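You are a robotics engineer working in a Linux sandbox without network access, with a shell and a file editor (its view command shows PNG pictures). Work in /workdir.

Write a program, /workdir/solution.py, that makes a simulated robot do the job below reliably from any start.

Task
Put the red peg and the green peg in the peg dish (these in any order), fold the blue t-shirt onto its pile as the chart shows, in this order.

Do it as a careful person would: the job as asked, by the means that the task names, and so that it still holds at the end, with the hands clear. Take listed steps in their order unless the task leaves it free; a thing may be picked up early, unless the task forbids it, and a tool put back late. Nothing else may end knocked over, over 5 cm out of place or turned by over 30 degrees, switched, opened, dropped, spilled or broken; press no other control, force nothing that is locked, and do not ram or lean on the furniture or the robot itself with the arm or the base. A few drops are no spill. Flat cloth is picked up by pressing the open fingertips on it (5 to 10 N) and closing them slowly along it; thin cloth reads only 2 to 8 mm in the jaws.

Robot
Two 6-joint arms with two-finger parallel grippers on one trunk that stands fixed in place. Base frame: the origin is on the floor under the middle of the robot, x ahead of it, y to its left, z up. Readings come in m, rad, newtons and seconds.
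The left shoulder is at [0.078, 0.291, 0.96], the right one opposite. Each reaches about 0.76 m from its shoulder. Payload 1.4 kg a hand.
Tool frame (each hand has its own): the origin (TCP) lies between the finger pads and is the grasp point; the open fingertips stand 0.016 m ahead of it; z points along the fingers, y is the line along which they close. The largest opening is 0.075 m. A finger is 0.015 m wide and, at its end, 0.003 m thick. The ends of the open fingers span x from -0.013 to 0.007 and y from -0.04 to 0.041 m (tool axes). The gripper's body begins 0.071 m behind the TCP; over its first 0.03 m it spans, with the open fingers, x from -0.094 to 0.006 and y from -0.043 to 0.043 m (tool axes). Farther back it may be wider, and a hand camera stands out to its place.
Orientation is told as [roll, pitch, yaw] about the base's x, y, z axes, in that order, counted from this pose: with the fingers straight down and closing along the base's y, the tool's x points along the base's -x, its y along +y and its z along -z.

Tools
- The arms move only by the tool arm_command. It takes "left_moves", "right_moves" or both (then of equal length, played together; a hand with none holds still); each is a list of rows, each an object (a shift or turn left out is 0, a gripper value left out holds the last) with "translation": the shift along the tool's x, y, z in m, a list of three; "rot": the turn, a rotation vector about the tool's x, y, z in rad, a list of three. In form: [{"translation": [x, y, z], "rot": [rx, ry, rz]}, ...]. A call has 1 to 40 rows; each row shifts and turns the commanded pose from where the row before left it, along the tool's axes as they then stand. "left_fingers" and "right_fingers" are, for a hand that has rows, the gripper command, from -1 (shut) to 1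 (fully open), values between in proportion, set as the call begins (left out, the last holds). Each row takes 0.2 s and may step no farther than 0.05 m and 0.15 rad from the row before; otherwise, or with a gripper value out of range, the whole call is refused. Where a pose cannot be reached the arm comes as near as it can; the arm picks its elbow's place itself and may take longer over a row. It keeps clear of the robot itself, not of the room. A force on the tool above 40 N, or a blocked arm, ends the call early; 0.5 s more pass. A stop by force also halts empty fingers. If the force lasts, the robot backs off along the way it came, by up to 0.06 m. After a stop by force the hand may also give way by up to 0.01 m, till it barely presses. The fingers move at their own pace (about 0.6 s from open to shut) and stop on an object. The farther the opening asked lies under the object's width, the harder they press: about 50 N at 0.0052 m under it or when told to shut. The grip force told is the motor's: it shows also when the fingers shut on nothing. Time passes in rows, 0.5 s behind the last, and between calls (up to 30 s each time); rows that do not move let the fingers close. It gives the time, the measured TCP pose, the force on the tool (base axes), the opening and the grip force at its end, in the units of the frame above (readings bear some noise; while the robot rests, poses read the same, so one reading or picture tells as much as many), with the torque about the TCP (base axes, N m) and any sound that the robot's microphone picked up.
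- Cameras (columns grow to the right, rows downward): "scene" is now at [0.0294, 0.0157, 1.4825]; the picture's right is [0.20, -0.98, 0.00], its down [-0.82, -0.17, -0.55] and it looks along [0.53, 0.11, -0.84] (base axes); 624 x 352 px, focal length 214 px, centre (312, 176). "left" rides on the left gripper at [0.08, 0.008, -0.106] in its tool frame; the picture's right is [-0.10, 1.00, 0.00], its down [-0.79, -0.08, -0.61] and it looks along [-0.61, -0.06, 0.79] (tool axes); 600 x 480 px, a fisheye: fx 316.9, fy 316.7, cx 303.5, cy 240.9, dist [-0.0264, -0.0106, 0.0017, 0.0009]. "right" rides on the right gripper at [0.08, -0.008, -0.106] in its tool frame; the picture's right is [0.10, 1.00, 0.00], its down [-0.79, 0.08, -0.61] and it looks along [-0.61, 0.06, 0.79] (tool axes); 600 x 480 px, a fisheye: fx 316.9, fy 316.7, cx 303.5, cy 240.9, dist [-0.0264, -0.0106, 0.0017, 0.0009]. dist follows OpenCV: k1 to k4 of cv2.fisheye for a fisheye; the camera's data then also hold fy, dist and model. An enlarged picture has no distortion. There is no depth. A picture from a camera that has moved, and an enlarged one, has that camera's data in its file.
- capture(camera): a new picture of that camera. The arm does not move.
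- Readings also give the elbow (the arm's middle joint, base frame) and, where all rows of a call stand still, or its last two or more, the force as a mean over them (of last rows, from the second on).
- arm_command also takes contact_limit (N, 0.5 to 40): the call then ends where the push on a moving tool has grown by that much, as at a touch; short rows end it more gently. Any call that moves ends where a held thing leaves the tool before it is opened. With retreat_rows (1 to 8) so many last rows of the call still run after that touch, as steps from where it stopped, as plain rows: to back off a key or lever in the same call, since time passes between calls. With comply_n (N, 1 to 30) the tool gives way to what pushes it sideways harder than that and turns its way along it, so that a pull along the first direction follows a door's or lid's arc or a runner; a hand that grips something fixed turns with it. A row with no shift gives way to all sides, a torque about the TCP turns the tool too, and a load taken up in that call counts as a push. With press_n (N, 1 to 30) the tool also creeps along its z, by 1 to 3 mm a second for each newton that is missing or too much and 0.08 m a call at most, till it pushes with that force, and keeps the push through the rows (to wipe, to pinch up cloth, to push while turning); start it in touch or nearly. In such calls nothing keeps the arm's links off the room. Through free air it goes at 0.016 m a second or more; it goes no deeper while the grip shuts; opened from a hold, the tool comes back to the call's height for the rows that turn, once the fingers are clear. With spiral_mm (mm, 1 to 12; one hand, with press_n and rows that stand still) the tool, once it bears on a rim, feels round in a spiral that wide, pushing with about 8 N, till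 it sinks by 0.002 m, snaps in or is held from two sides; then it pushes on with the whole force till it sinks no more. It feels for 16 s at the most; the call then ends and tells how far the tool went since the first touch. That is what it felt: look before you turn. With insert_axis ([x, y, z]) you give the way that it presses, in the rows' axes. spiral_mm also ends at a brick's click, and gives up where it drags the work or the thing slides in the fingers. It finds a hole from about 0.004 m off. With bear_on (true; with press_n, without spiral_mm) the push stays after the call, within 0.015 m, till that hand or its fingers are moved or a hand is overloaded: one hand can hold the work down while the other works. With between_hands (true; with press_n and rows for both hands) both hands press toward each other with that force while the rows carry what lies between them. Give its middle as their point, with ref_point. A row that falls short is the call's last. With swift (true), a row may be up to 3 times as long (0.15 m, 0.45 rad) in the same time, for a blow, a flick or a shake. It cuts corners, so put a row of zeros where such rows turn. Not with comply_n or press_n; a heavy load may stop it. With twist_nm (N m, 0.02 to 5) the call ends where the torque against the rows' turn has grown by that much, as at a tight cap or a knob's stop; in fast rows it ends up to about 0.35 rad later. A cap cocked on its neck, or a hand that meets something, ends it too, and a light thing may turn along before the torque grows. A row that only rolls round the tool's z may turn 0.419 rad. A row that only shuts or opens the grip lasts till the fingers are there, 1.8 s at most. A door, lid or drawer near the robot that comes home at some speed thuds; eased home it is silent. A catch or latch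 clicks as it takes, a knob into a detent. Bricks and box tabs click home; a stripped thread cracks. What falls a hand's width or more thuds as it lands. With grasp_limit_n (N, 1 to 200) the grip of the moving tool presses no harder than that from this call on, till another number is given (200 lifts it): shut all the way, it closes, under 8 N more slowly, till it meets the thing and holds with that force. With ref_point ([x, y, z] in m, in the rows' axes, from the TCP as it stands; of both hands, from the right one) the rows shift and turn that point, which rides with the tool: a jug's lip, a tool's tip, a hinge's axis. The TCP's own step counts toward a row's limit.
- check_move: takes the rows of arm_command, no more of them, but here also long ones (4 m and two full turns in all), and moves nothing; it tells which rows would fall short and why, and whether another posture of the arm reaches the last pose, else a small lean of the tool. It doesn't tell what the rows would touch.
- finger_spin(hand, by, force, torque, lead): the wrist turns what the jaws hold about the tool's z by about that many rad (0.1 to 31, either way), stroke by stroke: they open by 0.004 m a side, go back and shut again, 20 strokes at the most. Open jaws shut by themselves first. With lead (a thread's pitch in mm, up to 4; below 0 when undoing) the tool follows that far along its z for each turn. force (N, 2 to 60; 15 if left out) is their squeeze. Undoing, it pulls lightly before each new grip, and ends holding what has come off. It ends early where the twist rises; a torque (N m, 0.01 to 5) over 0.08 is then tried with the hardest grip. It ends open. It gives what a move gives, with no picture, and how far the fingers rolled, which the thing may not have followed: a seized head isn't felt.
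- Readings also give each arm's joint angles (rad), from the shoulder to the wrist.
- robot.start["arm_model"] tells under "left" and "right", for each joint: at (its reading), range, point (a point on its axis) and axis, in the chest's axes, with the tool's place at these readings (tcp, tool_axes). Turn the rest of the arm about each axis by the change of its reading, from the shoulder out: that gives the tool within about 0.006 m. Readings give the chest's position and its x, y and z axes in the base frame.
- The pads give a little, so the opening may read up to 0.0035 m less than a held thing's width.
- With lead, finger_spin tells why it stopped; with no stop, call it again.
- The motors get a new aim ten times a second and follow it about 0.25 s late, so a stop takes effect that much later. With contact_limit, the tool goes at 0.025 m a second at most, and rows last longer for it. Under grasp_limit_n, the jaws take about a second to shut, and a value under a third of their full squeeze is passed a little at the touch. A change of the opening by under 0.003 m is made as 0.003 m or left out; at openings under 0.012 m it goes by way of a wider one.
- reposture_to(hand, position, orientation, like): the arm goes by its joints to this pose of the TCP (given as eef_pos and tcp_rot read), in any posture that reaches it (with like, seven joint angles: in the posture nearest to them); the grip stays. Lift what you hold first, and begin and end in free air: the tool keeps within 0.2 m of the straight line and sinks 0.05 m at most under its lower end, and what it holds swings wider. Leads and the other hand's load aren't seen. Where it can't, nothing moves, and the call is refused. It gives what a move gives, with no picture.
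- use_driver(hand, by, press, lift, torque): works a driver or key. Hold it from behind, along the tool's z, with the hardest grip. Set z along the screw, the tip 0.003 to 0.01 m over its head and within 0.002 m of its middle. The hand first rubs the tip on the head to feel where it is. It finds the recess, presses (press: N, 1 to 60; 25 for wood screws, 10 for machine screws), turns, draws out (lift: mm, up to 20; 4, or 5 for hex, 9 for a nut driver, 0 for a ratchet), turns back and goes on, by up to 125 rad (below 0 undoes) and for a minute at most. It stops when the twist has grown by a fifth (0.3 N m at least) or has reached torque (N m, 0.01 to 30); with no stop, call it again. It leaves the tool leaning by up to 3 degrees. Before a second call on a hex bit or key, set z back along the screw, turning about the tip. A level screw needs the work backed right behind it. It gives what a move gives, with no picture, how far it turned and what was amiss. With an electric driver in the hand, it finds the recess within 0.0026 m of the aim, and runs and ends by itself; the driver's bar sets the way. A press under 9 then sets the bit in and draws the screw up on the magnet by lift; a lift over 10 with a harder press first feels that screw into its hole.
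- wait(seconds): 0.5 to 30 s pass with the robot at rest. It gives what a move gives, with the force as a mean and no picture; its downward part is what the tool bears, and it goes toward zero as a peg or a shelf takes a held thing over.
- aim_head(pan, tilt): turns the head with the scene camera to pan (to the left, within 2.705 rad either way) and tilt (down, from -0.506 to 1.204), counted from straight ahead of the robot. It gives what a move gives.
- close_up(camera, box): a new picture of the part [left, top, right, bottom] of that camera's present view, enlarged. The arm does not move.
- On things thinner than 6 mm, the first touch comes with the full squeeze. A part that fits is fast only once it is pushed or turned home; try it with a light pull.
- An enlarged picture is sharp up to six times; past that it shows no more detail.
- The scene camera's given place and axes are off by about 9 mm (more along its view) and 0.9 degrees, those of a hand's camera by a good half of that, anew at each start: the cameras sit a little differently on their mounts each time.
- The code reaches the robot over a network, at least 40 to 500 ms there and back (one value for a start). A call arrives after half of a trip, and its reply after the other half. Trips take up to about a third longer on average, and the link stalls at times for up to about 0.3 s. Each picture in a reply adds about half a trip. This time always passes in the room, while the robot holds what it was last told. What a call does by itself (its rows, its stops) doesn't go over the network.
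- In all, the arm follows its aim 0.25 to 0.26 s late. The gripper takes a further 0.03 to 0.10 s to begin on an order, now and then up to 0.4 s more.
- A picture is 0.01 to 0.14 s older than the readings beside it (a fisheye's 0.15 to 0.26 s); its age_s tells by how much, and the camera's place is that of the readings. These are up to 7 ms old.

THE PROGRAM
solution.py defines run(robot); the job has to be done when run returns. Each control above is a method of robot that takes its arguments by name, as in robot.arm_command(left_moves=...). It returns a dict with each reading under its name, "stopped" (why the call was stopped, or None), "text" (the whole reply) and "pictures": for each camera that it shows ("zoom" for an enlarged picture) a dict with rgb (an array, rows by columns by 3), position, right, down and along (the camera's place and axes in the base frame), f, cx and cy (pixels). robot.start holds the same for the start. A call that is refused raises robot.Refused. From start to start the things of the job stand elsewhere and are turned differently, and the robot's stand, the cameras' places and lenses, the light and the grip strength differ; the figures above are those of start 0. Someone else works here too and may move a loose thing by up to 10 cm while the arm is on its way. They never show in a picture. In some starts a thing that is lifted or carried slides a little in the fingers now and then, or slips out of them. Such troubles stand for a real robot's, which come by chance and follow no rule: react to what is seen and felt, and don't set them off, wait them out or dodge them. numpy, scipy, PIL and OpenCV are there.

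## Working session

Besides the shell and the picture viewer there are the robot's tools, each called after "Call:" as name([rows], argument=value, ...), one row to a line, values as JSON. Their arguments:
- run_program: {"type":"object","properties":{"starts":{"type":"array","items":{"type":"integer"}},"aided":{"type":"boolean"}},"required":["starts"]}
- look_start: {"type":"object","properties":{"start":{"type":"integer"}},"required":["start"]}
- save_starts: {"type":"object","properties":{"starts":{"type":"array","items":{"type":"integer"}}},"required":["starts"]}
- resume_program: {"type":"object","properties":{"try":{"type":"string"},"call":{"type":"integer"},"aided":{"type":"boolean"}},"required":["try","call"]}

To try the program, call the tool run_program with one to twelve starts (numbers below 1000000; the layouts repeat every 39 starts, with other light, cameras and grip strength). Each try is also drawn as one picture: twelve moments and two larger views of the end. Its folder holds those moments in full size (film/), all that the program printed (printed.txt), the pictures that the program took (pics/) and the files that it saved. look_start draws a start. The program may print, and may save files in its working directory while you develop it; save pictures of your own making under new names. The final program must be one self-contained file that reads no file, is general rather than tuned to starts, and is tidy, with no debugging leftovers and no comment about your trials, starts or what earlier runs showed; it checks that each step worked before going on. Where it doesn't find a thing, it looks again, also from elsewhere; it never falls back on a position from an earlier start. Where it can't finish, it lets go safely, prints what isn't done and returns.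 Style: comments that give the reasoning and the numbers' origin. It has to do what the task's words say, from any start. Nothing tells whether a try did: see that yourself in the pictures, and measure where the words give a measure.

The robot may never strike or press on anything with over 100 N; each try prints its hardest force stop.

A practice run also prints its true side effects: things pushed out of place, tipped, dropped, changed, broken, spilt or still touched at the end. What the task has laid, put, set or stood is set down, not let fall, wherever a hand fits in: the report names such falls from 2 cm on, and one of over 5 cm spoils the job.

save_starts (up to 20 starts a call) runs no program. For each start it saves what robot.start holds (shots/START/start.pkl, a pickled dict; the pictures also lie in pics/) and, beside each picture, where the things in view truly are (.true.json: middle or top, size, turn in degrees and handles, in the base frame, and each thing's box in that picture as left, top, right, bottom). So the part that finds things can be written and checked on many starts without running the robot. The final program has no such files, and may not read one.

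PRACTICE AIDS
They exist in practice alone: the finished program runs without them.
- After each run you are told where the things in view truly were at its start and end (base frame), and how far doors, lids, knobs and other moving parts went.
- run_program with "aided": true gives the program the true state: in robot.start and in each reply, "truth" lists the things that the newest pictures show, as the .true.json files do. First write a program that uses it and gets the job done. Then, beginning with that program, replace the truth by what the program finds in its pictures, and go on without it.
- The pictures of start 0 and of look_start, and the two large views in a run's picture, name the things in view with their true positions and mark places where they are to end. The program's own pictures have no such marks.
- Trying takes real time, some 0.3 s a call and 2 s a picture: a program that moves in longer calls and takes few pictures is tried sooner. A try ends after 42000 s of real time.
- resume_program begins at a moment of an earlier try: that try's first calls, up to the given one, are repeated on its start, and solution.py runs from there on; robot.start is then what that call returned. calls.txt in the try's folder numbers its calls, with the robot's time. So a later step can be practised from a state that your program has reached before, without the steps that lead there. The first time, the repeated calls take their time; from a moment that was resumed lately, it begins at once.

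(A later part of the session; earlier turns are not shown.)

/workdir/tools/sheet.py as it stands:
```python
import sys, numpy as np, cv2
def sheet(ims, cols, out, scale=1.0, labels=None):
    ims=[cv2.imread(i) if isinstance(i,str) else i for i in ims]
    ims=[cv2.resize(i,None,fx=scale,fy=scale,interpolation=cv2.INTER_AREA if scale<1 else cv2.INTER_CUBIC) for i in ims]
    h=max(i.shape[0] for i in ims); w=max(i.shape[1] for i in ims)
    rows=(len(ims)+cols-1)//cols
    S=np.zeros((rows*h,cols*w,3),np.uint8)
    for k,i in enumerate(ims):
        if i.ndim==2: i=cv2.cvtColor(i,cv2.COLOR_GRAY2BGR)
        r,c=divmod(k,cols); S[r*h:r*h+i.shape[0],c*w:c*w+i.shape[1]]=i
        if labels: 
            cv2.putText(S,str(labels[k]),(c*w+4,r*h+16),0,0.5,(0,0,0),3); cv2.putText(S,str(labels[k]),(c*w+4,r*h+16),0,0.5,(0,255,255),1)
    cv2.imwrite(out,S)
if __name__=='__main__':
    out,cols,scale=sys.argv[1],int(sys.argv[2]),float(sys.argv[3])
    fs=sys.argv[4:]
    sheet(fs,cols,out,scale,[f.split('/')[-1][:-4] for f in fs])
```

View /workdir/view/a.png

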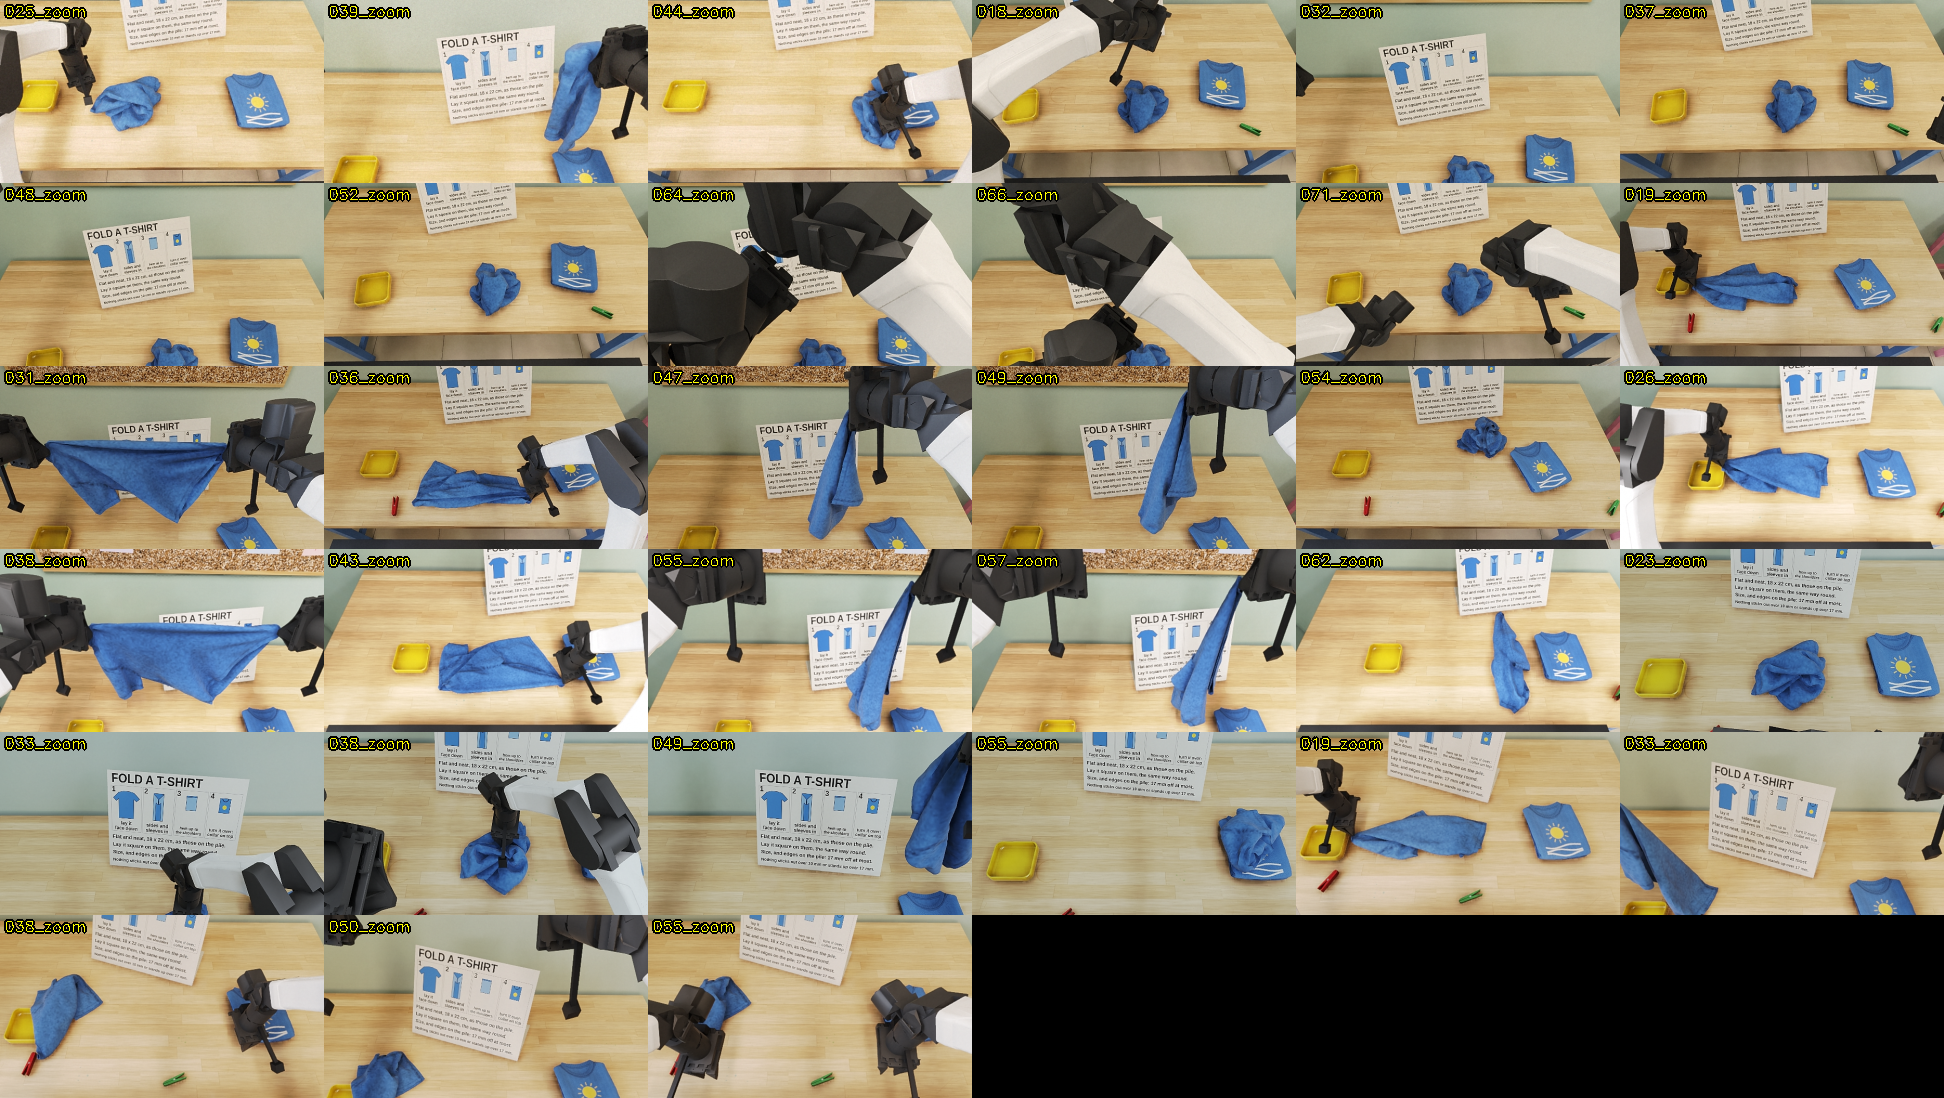

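```bash
cd /workdir; for s in 2 4 5 38 25; do echo == $s; grep -v shirt runs/007_start$s/log.txt | awk '/^pinch/{n++; c=0} n>0 && n<=3 && c<11 {print; c++}' | grep -v -E "^t=|swift" | sed 's/rerr.*F=/F=/; s/T=.*w=/w=/' | cut -c1-130; done
```

```text
== 2
pinch left [0.4378 0.2398] [ 0.4525 -0.8918] [ 0.     -0.15    0.4696]
   left p=[0.4389 0.2294 0.826 ] err=[-2.2  1.4 -0.9] F=[-4.0, 1.3, -0.7] w=0.0399 gf=0.0
   left p=[0.4448 0.2281 0.7583] err=[ 3.7  0.1 16.4] F=[-4.7, 1.2, 9.8] w=0.0399 gf=0.0
   left p=[0.4521 0.2261 0.7587] err=[11.  -1.9 16.8] F=[-1.6, 1.0, 10.7] w=0.001 gf=52.5
   left p=[0.4393 0.2274 0.8313] err=[ -10.7 -112.6   41.3] F=[-0.1, 0.5, -1.8] w=0.0 gf=40.0
   !! stopped in row 3 (left hand): the held thing left the tool; the commanded pose is now the measured one
area 0.034956
pinch right [0.479 0.093] [ 0.9999 -0.0147] [-0.     -0.55    1.5561]
   right p=[0.4906 0.0751 0.8235] err=[-0.3 -9.4 -3.8] F=[-3.7, -1.4, 0.0] w=0.0396 gf=0.0
   right p=[0.494 0.082 0.766] err=[ 3.1 -2.5 23.7] F=[-6.1, -6.0, 7.0] w=0.0396 gf=0.5
   right p=[0.4938 0.0822 0.7648] err=[ 2.9 -2.3 22.5] F=[-4.4, -3.4, 5.7] w=0.0066 gf=51.7
   left p=[0.5    0.234  1.1452] err=[ 0.  -1.  -4.8] F=[2.6, -0.7, 2.8] w=0.0 gf=40.1
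   right p=[ 0.4985 -0.1117  1.1316] err=[ -1.5   3.3 -18.4] F=[3.7, 1.4, -0.2] w=0.0063 gf=52.4
pinch left [ 0.479 -0.22 ] [-0.3423  0.9396] None
unreachable
== 4
pinch left [0.4252 0.0875] [ 0.5445 -0.8388] [-0.     -0.15    0.5758]
   left p=[0.4292 0.0798 0.8321] err=[-0.6  3.7  5.2] F=[-3.4, 2.7, -0.4] w=0.0403 gf=0.0
   left p=[0.4348 0.0752 0.7584] err=[ 5.  -0.9 16.5] F=[-1.1, 1.8, 7.5] w=0.04 gf=0.1
   left p=[0.4381 0.0725 0.7591] err=[ 8.3 -3.6 17.2] F=[-0.9, 0.8, 6.8] w=0.0018 gf=52.9
   left p=[ 0.451  -0.0636  1.0773] err=[   1.  -373.6  287.3] F=[0.5, -0.6, -0.8] w=0.0 gf=39.7
   !! stopped in row 15 (left hand): the held thing left the tool; the commanded pose is now the measured one
area 0.027916
pinch right [ 0.482 -0.038] [-0.9513  0.3082] [ 0.     -0.15    1.2575]
   right p=[ 0.3867 -0.1513  0.8742] err=[ -83.1 -114.7   47.3] F=[-4.6, -2.2, -0.6] w=0.04 gf=0.1
   !! right hand out of reach, approached as far as the arm can: row 6 (row 6: the arm would meet the other arm; short by 0.07 m a
   right p=[ 0.3926 -0.1479  0.7932] err=[ -77.2 -111.3   51.3] F=[-0.4, -0.3, 1.1] w=0.04 gf=0.0
   right p=[ 0.3923 -0.1474  0.7927] err=[ -77.5 -110.8   50.8] F=[0.3, 0.0, 1.0] w=0.0 gf=40.9
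   left p=[0.5013 0.2016 1.1472] err=[ 1.3 -3.4 -2.8] F=[1.4, -0.7, -1.0] w=0.0 gf=39.6
   right p=[ 0.3561 -0.2562  1.1861] err=[-143.9 -111.2   36.1] F=[-0.3, -0.1, -1.1] w=0.0 gf=40.7
pinch left [0.428 0.008] [-0.8321 -0.5547] [-0.     -0.15   -0.9828]
   left p=[0.4894 0.0105 1.0556] err=[ 72.7   7.2 228.7] F=[-4.6, 5.1, -4.2] w=0.0299 gf=0.0
   left p=[0.5278 0.0032 0.9867] err=[111.1  -0.1 244.8] F=[0.4, -0.8, 1.3] w=0.0299 gf=0.2
   left p=[0.5279 0.0029 0.9834] err=[111.2  -0.4 241.5] F=[-0.6, -1.0, 1.1] w=0.0 gf=41.2
   left p=[0.4191 0.1928 1.3308] err=[-80.9  37.8  80.8] F=[0.1, 0.0, -1.7] w=0.0 gf=40.9
   right p=[ 0.2835 -0.2082  1.3954] err=[-216.5 -113.2  145.4] F=[-0.1, 0.3, 1.5] w=0.0 gf=40.9
   !! right hand out of reach, approached as far as the arm can: row 13 (row 13: joint 5 at its end (1 is at the shoulder); short 
== 5
pinch left [0.4442 0.2487] [-0.0346 -0.9994] [ 0.     -0.15   -0.0346]
   left p=[0.4388 0.2374 0.8319] err=[-2.6  0.6  5. ] F=[-5.6, 0.5, -1.1] w=0.04 gf=0.1
   left p=[0.4459 0.2363 0.7567] err=[ 4.5 -0.5 14.8] F=[-1.6, 1.0, 8.4] w=0.04 gf=0.0
   left p=[0.4478 0.2307 0.7569] err=[ 6.4 -6.1 15. ] F=[0.5, -1.2, 9.1] w=0.0023 gf=56.7
   left p=[0.445  0.3386 0.7926] err=[-5.  -1.4  2.6] F=[-4.0, -1.2, 1.7] w=0.002 gf=57.2
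area 0.060335999999999994
pinch right [ 0.455 -0.062] [-0.108   0.9941] [-0.     -0.15    0.1082]
   right p=[ 0.4583 -0.0513  0.8274] err=[ 7.  -1.   0.5] F=[-5.9, -3.2, -0.6] w=0.04 gf=0.1
   right p=[ 0.4567 -0.0487  0.7629] err=[ 5.4  1.6 21. ] F=[-1.8, -0.4, 6.7] w=0.04 gf=0.0
   right p=[ 0.4589 -0.0468  0.7629] err=[ 7.6  3.5 21. ] F=[-0.9, -0.2, 4.2] w=0.0029 gf=57.6
   left p=[0.5008 0.2344 1.1426] err=[ 0.8 -0.6 -7.4] F=[1.7, 0.2, 0.2] w=0.002 gf=56.7
   right p=[ 0.5004 -0.1109  1.1422] err=[ 0.4  4.1 -7.8] F=[3.5, 0.7, 2.0] w=0.0029 gf=57.1
pinch left [ 0.37  -0.091] [-0.4894  0.872 ] [-0.     -0.15    0.5114]
   left p=[ 0.3491 -0.0441  0.8436] err=[-12.9  37.6  16.7] F=[-3.7, 5.0, -0.9] w=0.0302 gf=0.0
   !! left hand out of reach, approached as far as the arm can: row 7 (row 7: the arm would meet the other arm; short by 0.048 m a
   left p=[ 0.3494 -0.0441  0.8427] err=[-12.6  37.6 100.8] F=[-1.9, 1.9, 0.4] w=0.0302 gf=0.0
   !! left hand out of reach, approached as far as the arm can: row 1 (row 1: the arm would meet the other arm; short by 0.026 m a
   left p=[ 0.3493 -0.0433  0.8426] err=[-12.7  38.4 100.7] F=[-1.3, 1.1, 0.1] w=0.0 gf=42.3
   left p=[0.4755 0.2274 1.3292] err=[-24.5  42.4  79.2] F=[-1.3, -0.4, -3.7] w=0.0 gf=41.5
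== 38
pinch left [0.3902 0.0733] [ 0.1601 -0.9871] [-0.     -0.15    0.1608]
   left p=[0.3922 0.0606 0.831 ] err=[ 2.4 -0.5  4.1] F=[-4.0, 2.6, 0.9] w=0.04 gf=0.1
   left p=[0.3953 0.0573 0.7577] err=[ 5.5 -3.8 22.8] F=[-2.1, 2.3, 10.0] w=0.0398 gf=0.0
   left p=[0.3995 0.052  0.7579] err=[ 9.7 -9.1 23. ] F=[-1.6, 0.8, 8.6] w=0.0022 gf=51.5
   left p=[0.4541 0.2192 0.7967] err=[ 4.1 -0.8  6.7] F=[0.0, -0.1, 2.5] w=0.0022 gf=50.9
area 0.07024
pinch right [ 0.505 -0.201] [-0.3474  0.9377] [ 0.     -0.15    0.3548]
   right p=[ 0.4965 -0.1918  0.8276] err=[-2.1 -1.2  0.7] F=[-5.7, -1.7, -0.4] w=0.0403 gf=0.1
   right p=[ 0.5018 -0.1902  0.7583] err=[ 3.2  0.4 23.4] F=[-1.8, -0.8, 9.7] w=0.0402 gf=0.2
   right p=[ 0.5015 -0.1855  0.7576] err=[ 2.9  5.1 22.7] F=[-0.9, 1.4, 9.5] w=0.0025 gf=8.9
   left p=[0.5021 0.1131 1.1419] err=[ 2.1 -1.9 -8.1] F=[-0.4, 0.6, -0.8] w=0.0022 gf=50.9
   right p=[ 0.5001 -0.2342  1.1439] err=[ 0.1  0.8 -6.1] F=[0.6, 0.9, -0.8] w=0.0024 gf=7.7
pinch left [ 0.483 -0.173] [-0.4798  0.8774] [-0.     -0.65   -0.2995]
   left p=[ 0.47   -0.158   0.8301] err=[2.  1.6 3.1] F=[-4.9, 8.2, -1.8] w=0.0302 gf=0.1
   left p=[ 0.4761 -0.1693  0.7664] err=[ 8.1 -9.7 31.4] F=[-4.3, 4.8, 5.4] w=0.0302 gf=0.5
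   left p=[ 0.479  -0.1691  0.7663] err=[11.  -9.5 31.3] F=[-0.8, -0.1, 5.8] w=0.0013 gf=1.2
   left p=[0.4992 0.0657 1.2538] err=[-0.8  0.7  3.8] F=[-3.2, 3.0, -5.7] w=0.0 gf=39.0
   right p=[ 0.4984 -0.1824  1.2497] err=[-1.6  2.6 -0.3] F=[-2.3, 0.5, -3.8] w=0.0024 gf=8.1
== 25
pinch left [0.4432 0.2727] [ 0.1718 -0.9851] [-0.     -0.15    0.1727]
   left p=[0.4415 0.2609 0.8278] err=[-1.5  0.4  0.9] F=[-3.3, 0.9, 0.2] w=0.04 gf=0.1
   left p=[0.447  0.26   0.7556] err=[ 4.  -0.5 20.7] F=[-2.5, 0.7, 10.7] w=0.04 gf=0.1
   left p=[0.4503 0.2549 0.7559] err=[ 7.3 -5.6 21. ] F=[-2.0, 0.0, 9.7] w=0.0022 gf=59.1
   left p=[0.4448 0.3374 0.7922] err=[-5.2 -2.6  2.2] F=[-3.8, -1.1, 1.7] w=0.0016 gf=58.8
area 0.060323999999999996
pinch right [ 0.505 -0.101] [-0.4056  0.914 ] [ 0.     -0.15    0.4177]
   right p=[ 0.5008 -0.0963  0.8607] err=[ 2.9 -5.3 33.8] F=[-7.4, -4.7, -1.4] w=0.04 gf=0.1
   right p=[ 0.5023 -0.0931  0.7775] err=[ 4.4 -2.1 42.6] F=[-0.4, 0.9, 0.9] w=0.04 gf=0.0
   right p=[ 0.5021 -0.0932  0.777 ] err=[ 4.2 -2.2 42.1] F=[-0.1, -1.0, 0.5] w=0.0 gf=45.3
   left p=[0.4999 0.2347 1.1407] err=[-0.1 -0.3 -9.3] F=[0.6, 0.0, -0.8] w=0.0016 gf=58.5
   right p=[ 0.5024 -0.1125  1.1778] err=[ 2.4  2.5 27.8] F=[2.2, 0.0, 0.5] w=0.0 gf=45.0
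pinch left [0.525 0.292] [0.8258 0.564 ] [ 0.     -0.15   -0.9716]
   left p=[0.5338 0.3036 0.8291] err=[0.2 2.9 2.2] F=[-8.1, 0.9, -0.8] w=0.0294 gf=0.1
   left p=[0.5394 0.3031 0.7643] err=[ 5.8  2.4 29.4] F=[-2.9, 0.5, 9.1] w=0.0294 gf=0.0
   left p=[0.5436 0.3042 0.7639] err=[10.   3.5 29. ] F=[-4.0, -0.2, 8.3] w=0.0006 gf=1.9
   left p=[0.5188 0.2748 0.8847] err=[  18.8   89.8 -365.3] F=[0.0, -0.3, -0.2] w=0.0003 gf=0.1
   right p=[ 0.357  -0.1972  0.9445] err=[-143.  -132.2 -305.5] F=[-0.3, -0.4, -1.1] w=0.0 gf=45.1
   !! stopped in row 6 (left hand): the held thing left the tool; the commanded pose is now the measured one
```

```bash
cd /workdir; python3 tools/sheet.py view/b.png 6 0.52 $(for s in 2 4 5 38 25; do ls runs/007_start$s/pics/*{left,right}.png | grep -v 000_ | sort | head -6; done)
```

```text
(no output)
```

View /workdir/view/b.png

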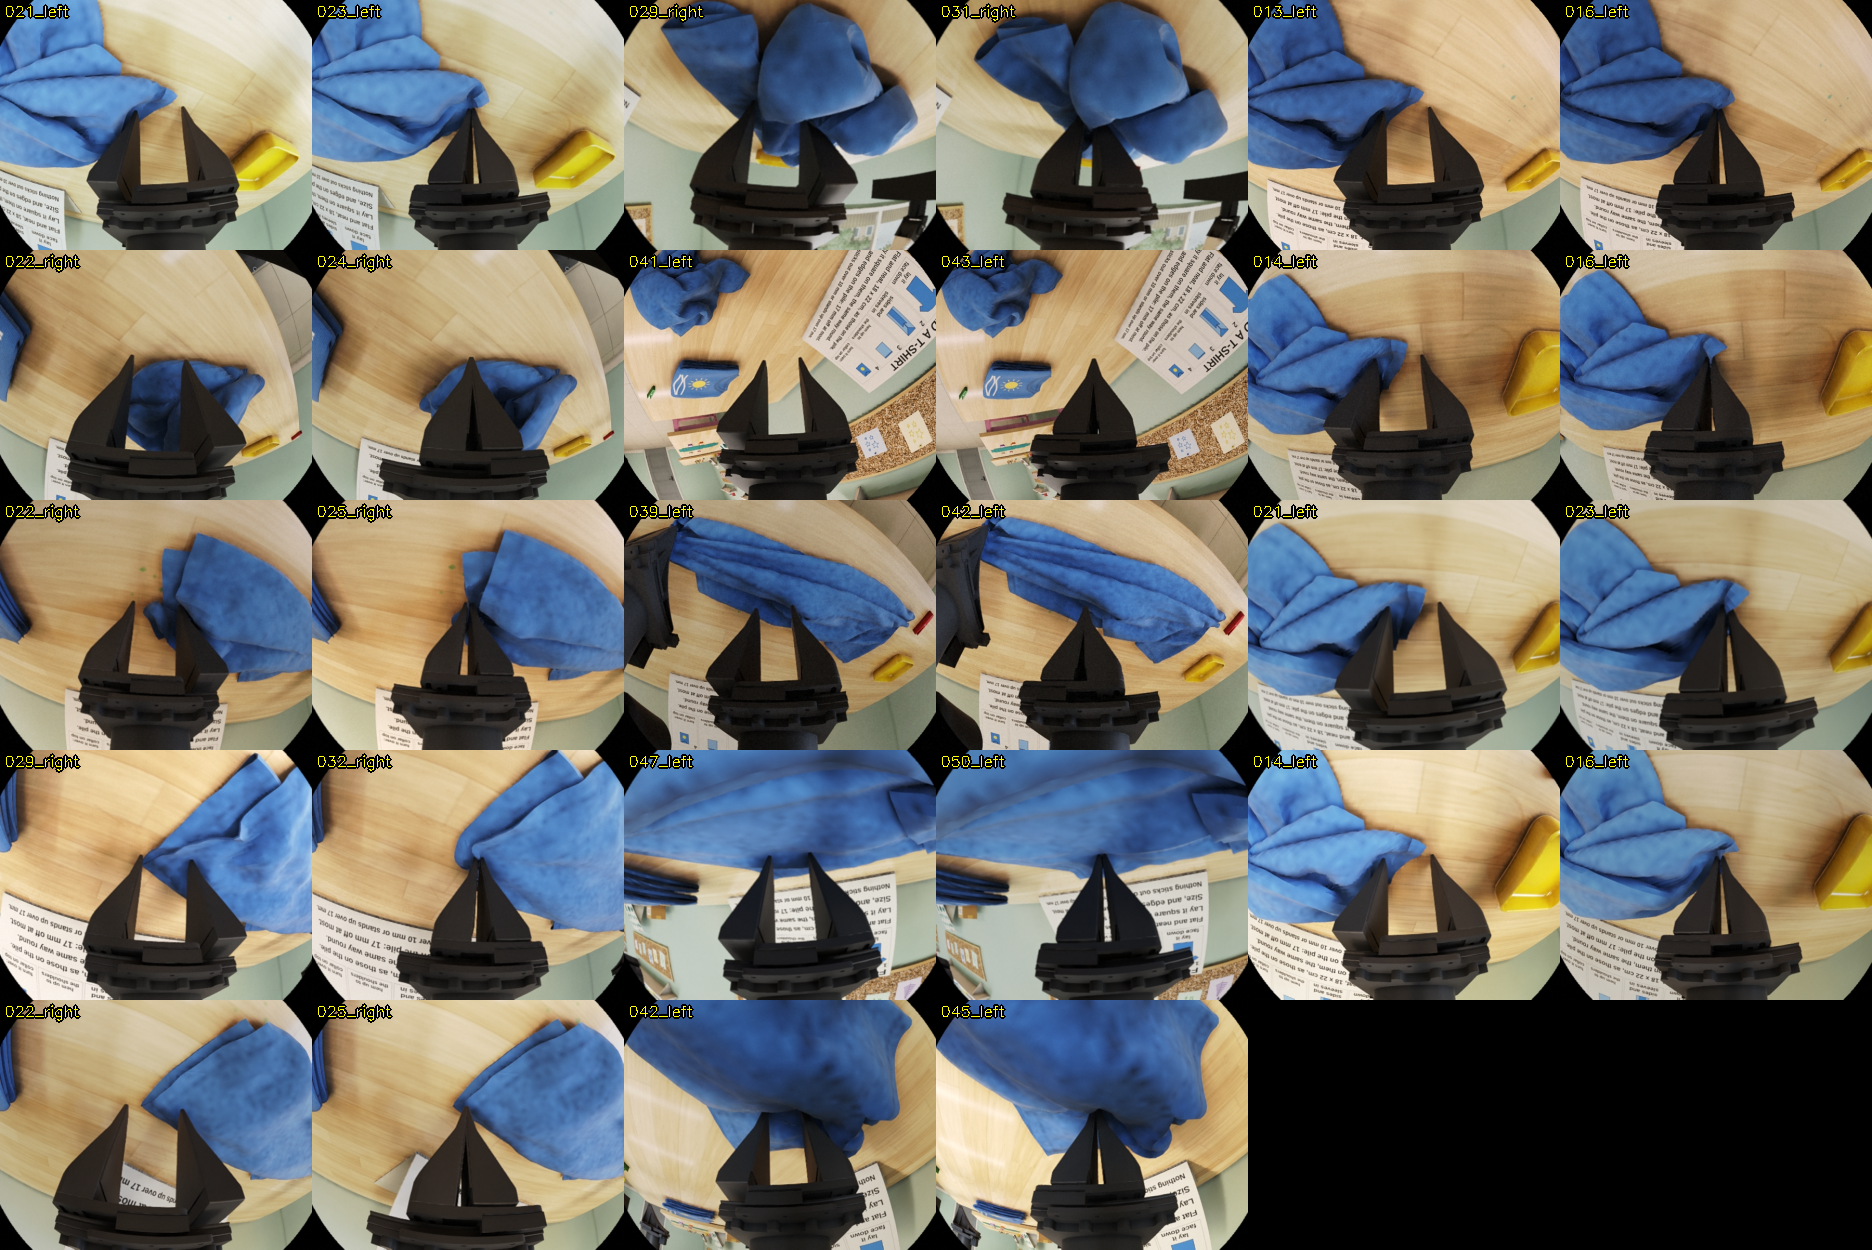

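```bash
cd /workdir; ls; ls src tools runs | head -100; cat src/kin.py src/cam.py src/exp.py e.py
```

```text
e.py
pics
runs
shots
solution.py
src
start0
tools
view
runs:
003_start6
004_start6
005_start0
005_start12
005_start16
005_start17
005_start21
005_start22
005_start23
005_start29
005_start3
005_start33
005_start36
005_start8
006_start2
006_start25
006_start4
006_start5
006_start6
006_start8
007_start2
007_start25
007_start32
007_start38
007_start4
007_start5

src:
cam.py
exp.py
kin.py

tools:
fake.py
load.py
sheet.py
import numpy as np
from scipy.spatial.transform import Rotation as Rot
DOWN = np.diag([-1.0, 1.0, -1.0])
SIDE = {'left': 1.0, 'right': -1.0}
L0, L1, L2, L3, BEND = 0.02, 0.264, 0.2523, 0.0739, 0.2401
W2T = np.array([0.044, 0.0, 0.1664])
LO = np.array([-2.583, -1.536, 0.035, -1.536, 0.035, -2.059]); HI = np.array([3.019, 2.059, 3.054, 1.536, 3.107, 2.059])
def rpy2R(rpy): return Rot.from_euler('xyz', rpy).as_matrix() @ DOWN
def R2rpy(R): return Rot.from_matrix(R @ DOWN.T).as_euler('xyz')
def ik(hand, p, R):
    s = SIDE[hand]
    w = np.asarray(p) - R @ W2T - np.array([0.06, 0.3 * s, 0.96])
    a = np.arctan2(w[1], w[0])
    u = np.array([np.cos(a), np.sin(a), 0]); v = np.array([-np.sin(a), np.cos(a), 0])
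    z = R[:, 2]
    phi = np.arctan2(z @ u, z[2])
    if phi < -1.0: phi += 2 * np.pi
    yaw = np.arcsin(np.clip(z @ v, -1, 1))
    d = np.sin(phi) * u + np.cos(phi) * np.array([0, 0, 1.0])
    n = -np.cos(phi) * u + np.sin(phi) * np.array([0, 0, 1.0])
    x0 = -n; y0 = np.cross(z, x0)
    roll = np.arctan2(R[:, 0] @ y0, R[:, 0] @ x0)
    r = w @ u - L0 - L3 * np.sin(phi); h = w[2] - L3 * np.cos(phi)
    c = (r * r + h * h - L1 * L1 - L2 * L2) / (2 * L1 * L2)
    if abs(c) > 1: return None
    e = np.arccos(c)
    q1 = np.arctan2(r, h) - np.arctan2(L2 * np.sin(e), L1 + L2 * np.cos(e))
    q2 = e + BEND
    return np.array([-s * a, q1, q2, phi - q1 - q2, np.pi / 2 + s * yaw, -s * roll])
import cv2
def project(c, P):
    d = np.asarray(P, float) - c['position']
    x, y, z = d @ c['right'], d @ c['down'], d @ c['along']
    if c.get('model') == 'fisheye':
        r = np.hypot(x, y) + 1e-12; t = np.arctan2(r, z); k = c['dist']
        td = t * (1 + k[0] * t**2 + k[1] * t**4 + k[2] * t**6 + k[3] * t**8)
        return np.stack([c['cx'] + c['f'] * td * x / r, c['cy'] + c['fy'] * td * y / r], -1)
    z = np.maximum(z, 1e-6)
    return np.stack([c['cx'] + c['f'] * x / z, c['cy'] + c['f'] * y / z], -1)
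def ortho(c, x0, x1, y0, y1, res, z=0.74):
    X, Y = np.meshgrid(np.arange(x1, x0, -res), np.arange(y1, y0, -res), indexing='ij')
    uv = project(c, np.stack([X, Y, np.full_like(X, z)], -1)).astype(np.float32)
    return cv2.remap(c['rgb'], uv[..., 0], uv[..., 1], cv2.INTER_LINEAR)
import time, builtins
np.set_printoptions(precision=4,suppress=True,linewidth=200)
_log=open('log.txt','w')
def log(*a): builtins.print(*a,file=_log,flush=True)
TZ=0.74
def ori(az=0.0, tilt=0.0, roll=0.0):
    return (Rot.from_euler('z',az)*Rot.from_euler('y',-tilt)*Rot.from_euler('z',roll)).as_matrix()@DOWN
def ok(h,p,R,m=0.08):
    q=ik(h,p,R)
    return q is not None and np.all(q>LO+m) and np.all(q<HI-m) and q[2]>BEND+0.35
def fit(h,p,R):
    a=np.arctan2(p[1]-0.3*SIDE[h],p[0]-0.06); v=np.array([-np.sin(a),np.cos(a),0])
    for d in np.arange(0,1.9,0.03):
        for s in (-1,1):
            Q=Rot.from_rotvec(v*d*s).as_matrix()@R
            if ok(h,p,Q): return Q
    log('NO FIT',h,p); return R
def pinch_pose(h,xy,ang,slack=0.6):
    best=None
    for da in np.arange(-slack,slack+1e-6,0.1):
      for flip in (0,np.pi):
        for t in np.arange(-0.35,0.66,0.1):
            R=ori(ang+da+flip-np.pi/2,t)
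            p=np.array([xy[0],xy[1],TZ])-R[:,2]*0.016+[0,0,0.007*abs(np.sin(t))]
            if ok(h,p,R) and ok(h,p+[0,0,0.06],R):
                c=abs(t-0.15)+abs(da)*1.0+0.3*abs(ik(h,p,R)[5])
                if best is None or c<best[0]: best=(c,p,R)
    return None if best is None else best[1:]
class Bot:
    def __init__(s, robot):
        s.r=robot; s.last=robot.start; s.t0=time.time()
        s.cmd={h:s.meas(h) for h in SIDE}
    def meas(s,h): return np.array(s.last[h+'_eef_pos']), rpy2R(s.last[h+'_tcp_rot'])
    def rows(s,poses,start):
        p,R=start; out=[]
        for q,Q in poses:
            out.append({'translation':(R.T@(q-p)).tolist(),'rot':Rot.from_matrix(R.T@Q).as_rotvec().tolist()}); p,R=q,Q
        return out
    def go(s, step=0.045, rstep=0.14, n=None, fingers=None, opts=None, **goal):
        goal={h:(g if isinstance(g,list) else [g]) for h,g in goal.items()}
        K=len(next(iter(goal.values()))); path={h:[] for h in goal}; cur=dict(s.cmd)
        for k in range(K):
            m=1; seg={}
            for h in goal:
                p,R=cur[h]; q,Q=goal[h][k]
                still=q is None and Q is None
                q=p if q is None else np.array(q,float); Q=R if Q is None else Q
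                if not still: Q=fit(h,q,Q)
                w=Rot.from_matrix(R.T@Q).as_rotvec(); seg[h]=(p,R,q,w); cur[h]=(q,Q)
                m=max(m,int(np.ceil(np.linalg.norm(q-p)/step)),int(np.ceil(np.linalg.norm(w)/rstep)))
            if n: m=max(m,n if np.isscalar(n) else n[k])
            for h in goal:
                p,R,q,w=seg[h]
                path[h]+=[(p+(q-p)*i/m,R@Rot.from_rotvec(w*i/m).as_matrix()) for i in range(1,m+1)]
        N=len(next(iter(path.values())))
        for i in range(0,N,40):
            kw=dict(opts or {})
            for h in goal:
                kw[h+'_moves']=s.rows(path[h][i:i+40],s.cmd[h]); s.cmd[h]=path[h][i:i+40][-1]
                if fingers is not None:
                    f=fingers.get(h) if isinstance(fingers,dict) else fingers
                    if f is not None: kw[h+'_fingers']=f
            t=time.time(); s.last=r=s.r.arm_command(**kw)
            msg=f"t={r['t']} rows {N} real {time.time()-t:.1f} {opts or ''} {fingers}"
            for h in goal:
                p,R=s.meas(h); msg+=f"\n   {h} p={p} err={((p-s.cmd[h][0])*1000).round(1)} rerr={np.degrees(Rot.from_matrix(R@s.cmd[h][1].T).as_rotvec()).round(1)} F={r[h+'_contact_force']} T={r[h+'_ft_torque']} w={r[h+'_gripper_width']} gf={r[h+'_grip_force']}"
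            for l in r['text'].split('\n'):
                if not l.startswith(('t:','chest','head','left_','right_','left joints allow','right joints allow')): msg+='\n   !! '+l
            log(msg)
            if r['stopped'] or 'press_n' in kw:
                for h in goal: s.cmd[h]=s.meas(h)
                if r['stopped']: break
        return r
    def snap(s,cam='scene',box=None):
        r=s.r.capture(camera=cam) if box is None else s.r.close_up(camera=cam,box=box)
        for t in r.get('truth',[]):
            if t['name']=='blue t-shirt': log('   shirt',{k:v for k,v in t.items() if k not in('name','box')}); s.shirt=t
        return next(iter(r['pictures'].values()))
PARK={'left':([0.2,0.45,1.0],ori(0.8,0.2)),'right':([0.2,-0.45,1.0],ori(-0.8,0.2))}
def outline(b):
    c=b.snap('scene',[136,75,488,273])
    o=ortho(c,0.1,0.9,-0.6,0.6,0.002,0.745).astype(int)
    m=((o[...,2]>o[...,0]+25)&(o[...,2]>o[...,1]+8)).astype(np.uint8)
    X,Y=np.meshgrid(np.arange(0.9,0.1,-0.002),np.arange(0.6,-0.6,-0.002),indexing='ij')
    m[(abs(X-b.pile[0]-0.02)<0.17)&(abs(Y-b.pile[1])<0.115)]=0
    n,l,st,_=cv2.connectedComponentsWithStats(m); m=l==1+np.argmax(st[1:,4])
    log('area',m.sum()*4e-6)
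    return np.stack([X[m],Y[m]],1)
def pinch(b,pts,P,width=0.04,inset=0.012,dirs=None,slack=1.6):
    g={}
    for h,xy in pts.items():
        xy=np.array(xy[:2]); near=P[np.linalg.norm(P-xy,axis=1)<0.05]
        d=near.mean(0)-xy if len(near) else np.array([1.0,0]); d/=np.linalg.norm(d)
        g[h]=pinch_pose(h,xy+d*inset,np.arctan2(d[1],d[0]) if dirs is None else dirs,slack) or pinch_pose(h,xy+d*inset,0,1.6)
        log('pinch',h,xy,d,None if g[h] is None else R2rpy(g[h][1]))
        if g[h] is None: raise StopIteration
    b.go(fingers=width/0.0375-1,opts=dict(swift=True),step=0.09,rstep=0.3,**{h:[(p+[0,0,0.07],R)] for h,(p,R) in g.items()})
    b.go(n=[2,2,1],**{h:[(p+[0,0,0.012],R),(p-[0,0,0.008],R),(p-[0,0,b.press],R)] for h,(p,R) in g.items()})
    for h in g: b.snap(h)
    b.go(n=1,fingers=-1,**{h:(None,None) for h in g})
    for h in g: b.snap(h)
def release(b,hs):
    b.go(fingers=-0.2,n=[1,2],**{h:[(None,None),(b.cmd[h][0]+[0,0,0.09],None)] for h in hs})
    b.go(opts=dict(swift=True),step=0.1,rstep=0.35,**{h:PARK[h] for h in hs})
def line(b,h,y0=0.02):
    s=SIDE[h]; p=b.cmd[h][0]
    b.go(**{h:[([p[0],p[1],0.9],None),([0.45,y0-0.1*s,1.1],ori(-0.6*s,1.0)),([0.45,y0-0.15*s,1.27],ori(-0.8*s,1.4)),([0.45,y0,1.05],ori(-0.5*s,0.8)),([0.45,y0+0.2*s,0.85],ori(0,0.3)),([0.45,y0+0.28*s,0.79],ori(0,0.2))]})
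seq=lambda L:{h:[u[h] for u in L] for h in SIDE}
def both(b,d0,dmax,y0=0.02,shake=False,z=1.25,xe=0.25,away=False):
    up=lambda d,x,z,t:{h:([x,y0+SIDE[h]*d/2,z],ori(-0.2*SIDE[h],t)) for h in SIDE}
    b.go(**seq([{h:(b.cmd[h][0]+[0,0,0.1],None) for h in SIDE},up(d0,0.48,1.05,0.9),up(d0,0.5,z,1.3)]))
    d=d0
    while d<dmax-0.001:
        d=min(d+0.05,dmax); r=b.go(**up(d,0.5,z,1.3))
        dm=b.meas('left')[0][1]-b.meas('right')[0][1]
        log('spread',d,dm)
        if r['stopped'] or d-dm>0.022: break
    d=b.meas('left')[0][1]-b.meas('right')[0][1]+0.005
    b.snap('scene',[162,0,462,190])
    if shake:
        b.go(opts=dict(swift=True),step=0.149,rstep=0.44,**seq([up(d,0.5,z-0.12,1.3),up(d,0.5,z+0.02,1.3),up(d,0.5,z-0.12,1.3),up(d,0.5,z,1.3),up(d,0.5,z,1.3)]))
        b.snap('scene',[162,0,462,190])
    if away: b.go(**seq([up(d,0.3,z-0.03,1.0),up(d,0.40,1.03,0.8),up(d,0.56,0.84,0.55),up(d,0.645,0.775,0.6)]))
    else: b.go(**seq([up(d,0.62,z-0.04,1.3),up(d,0.56,1.05,1.0),up(d,0.38,0.86,0.4),up(d,xe,0.772,0.1)]))
def lr(a,c): return {'left':a,'right':c} if a[1]>c[1] else {'left':c,'right':a}
def far(P,p): return P[np.argmax(np.linalg.norm(P-np.array(p[:2]),axis=1))]
def run(robot):
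    try: go(robot)
    except StopIteration: log('unreachable')
def go(robot):
    b=Bot(robot)
    T={t['name']:t for t in robot.start['truth']}; sh=T['blue t-shirt']; b.pile=T['folded blue t-shirt']['centre']
    key={0.461:2,0.47:4,0.441:5,0.429:38,0.403:32,0.444:25}[sh['centre'][0]]
    y0={2:0.06,4:0.03,5:0.06,38:-0.06,32:0.03,25:0.06}[key]; xe={2:0.25,4:0.29,5:0.25,38:0.23,32:0.22,25:0.23}[key]
    b.press=0.015 if key in (2,4,5) else 0.022
    b.go(**PARK); robot.aim_head(pan=0,tilt=1.0)
    # pegs out of the way
    for t in robot.start['truth']:
        if t['name']=='peg' and abs(t['centre'][1]-y0)<0.27:
            c=np.array(t['centre']); h='left' if c[1]>y0 else 'right'
            p,R=pinch_pose(h,c[:2],np.radians(t['yaw'])+np.pi/2,0.0)
            b.go(fingers=0.2,**{h:[(p+[0,0,0.1],R),(p+[0,0,0.004],R)]}); b.go(n=1,fingers=-1,**{h:(None,None)})
            q=np.array([0.3,0.6*SIDE[h],0.764])
            b.go(**{h:[(p+[0,0,0.12],R),(q+[0,0,0.12],ori(0.8*SIDE[h])),(q,ori(0.8*SIDE[h]))]}); release(b,[h])
    P=outline(b); oc=np.array(sh['own_corners'])[:,:2]
    cen=np.array(sh['centre'][:2]); a6=np.arctan2(0.073+0.031,0.472-0.633); a=np.arctan2(*(oc[2]-oc[3])[::-1])-a6
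    M=np.array([[np.cos(a),-np.sin(a)],[np.sin(a),np.cos(a)]])
    loc=lambda x,y: cen+M@(np.array([x,y])-[0.542,0.009])
    pinch(b,{'left':loc(0.462,0.126)},P,0.04); line(b,'left',y0); P=outline(b)
    oc=np.array(b.shirt['own_corners'])[:,:2]; k=int(np.argmin(oc[:2,1]))
    pinch(b,{'right':oc[k]},P,0.04); both(b,0.35,0.6,y0,z=1.15,xe=0.32)
    release(b,['left']); P=outline(b); oc=np.array(b.shirt['own_corners'])[:,:2]
    pinch(b,{'left':oc[1-k]},P,0.03); both(b,0.25,0.33,y0,shake=key in (2,5,38),xe=xe,away=key in(4,38)); release(b,list(SIDE))
    P=outline(b); oc=np.array(b.shirt['own_corners'])[:,:2]
    if b.shirt['lies_open']<0.88:
        pinch(b,lr(*oc[:2]),P,0.03); both(b,0.25,0.33,y0,shake=True,xe=xe); release(b,list(SIDE))
        P=outline(b); oc=np.array(b.shirt['own_corners'])[:,:2]
    if b.shirt['lies_open']<0.75: return
    b.snap('scene',[212,110,412,260])
    c=oc[:2].mean(0); ax=np.array(b.shirt['neck'][:2])-c; ax/=np.linalg.norm(ax); lat=np.array([-ax[1],ax[0]])
    for s in (1,-1):
        oc=np.array(b.shirt['own_corners'])[:,:2]
        hem=max(oc[:2],key=lambda p:s*(p@lat)); sl=max(oc[2:],key=lambda p:s*(p@lat))
        own='left' if s*lat[1]>0 else 'right'; oth='right' if own=='left' else 'left'
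        pts={own:hem,oth:sl} if hem[0]>sl[0] else {own:sl,oth:hem}
        pinch(b,pts,P,0.03,0.015,dirs=np.arctan2(lat[1],lat[0]),slack=1.0)
        W={h:[] for h in SIDE}
        for h in SIDE:
            p=b.meas(h)[0]; r=s*((p[:2]-c)@lat)-0.09
            for a in np.linspace(0,np.pi,8)[1:]:
                W[h].append((np.r_[p[:2]-s*lat*r*(1-np.cos(a)),0.757+0.8*r*np.sin(a)+0.012*a/np.pi],None))
        b.go(**W); b.snap('scene',[136,75,488,273]); release(b,list(SIDE)); P=outline(b); b.snap('scene',[212,110,412,260])
```

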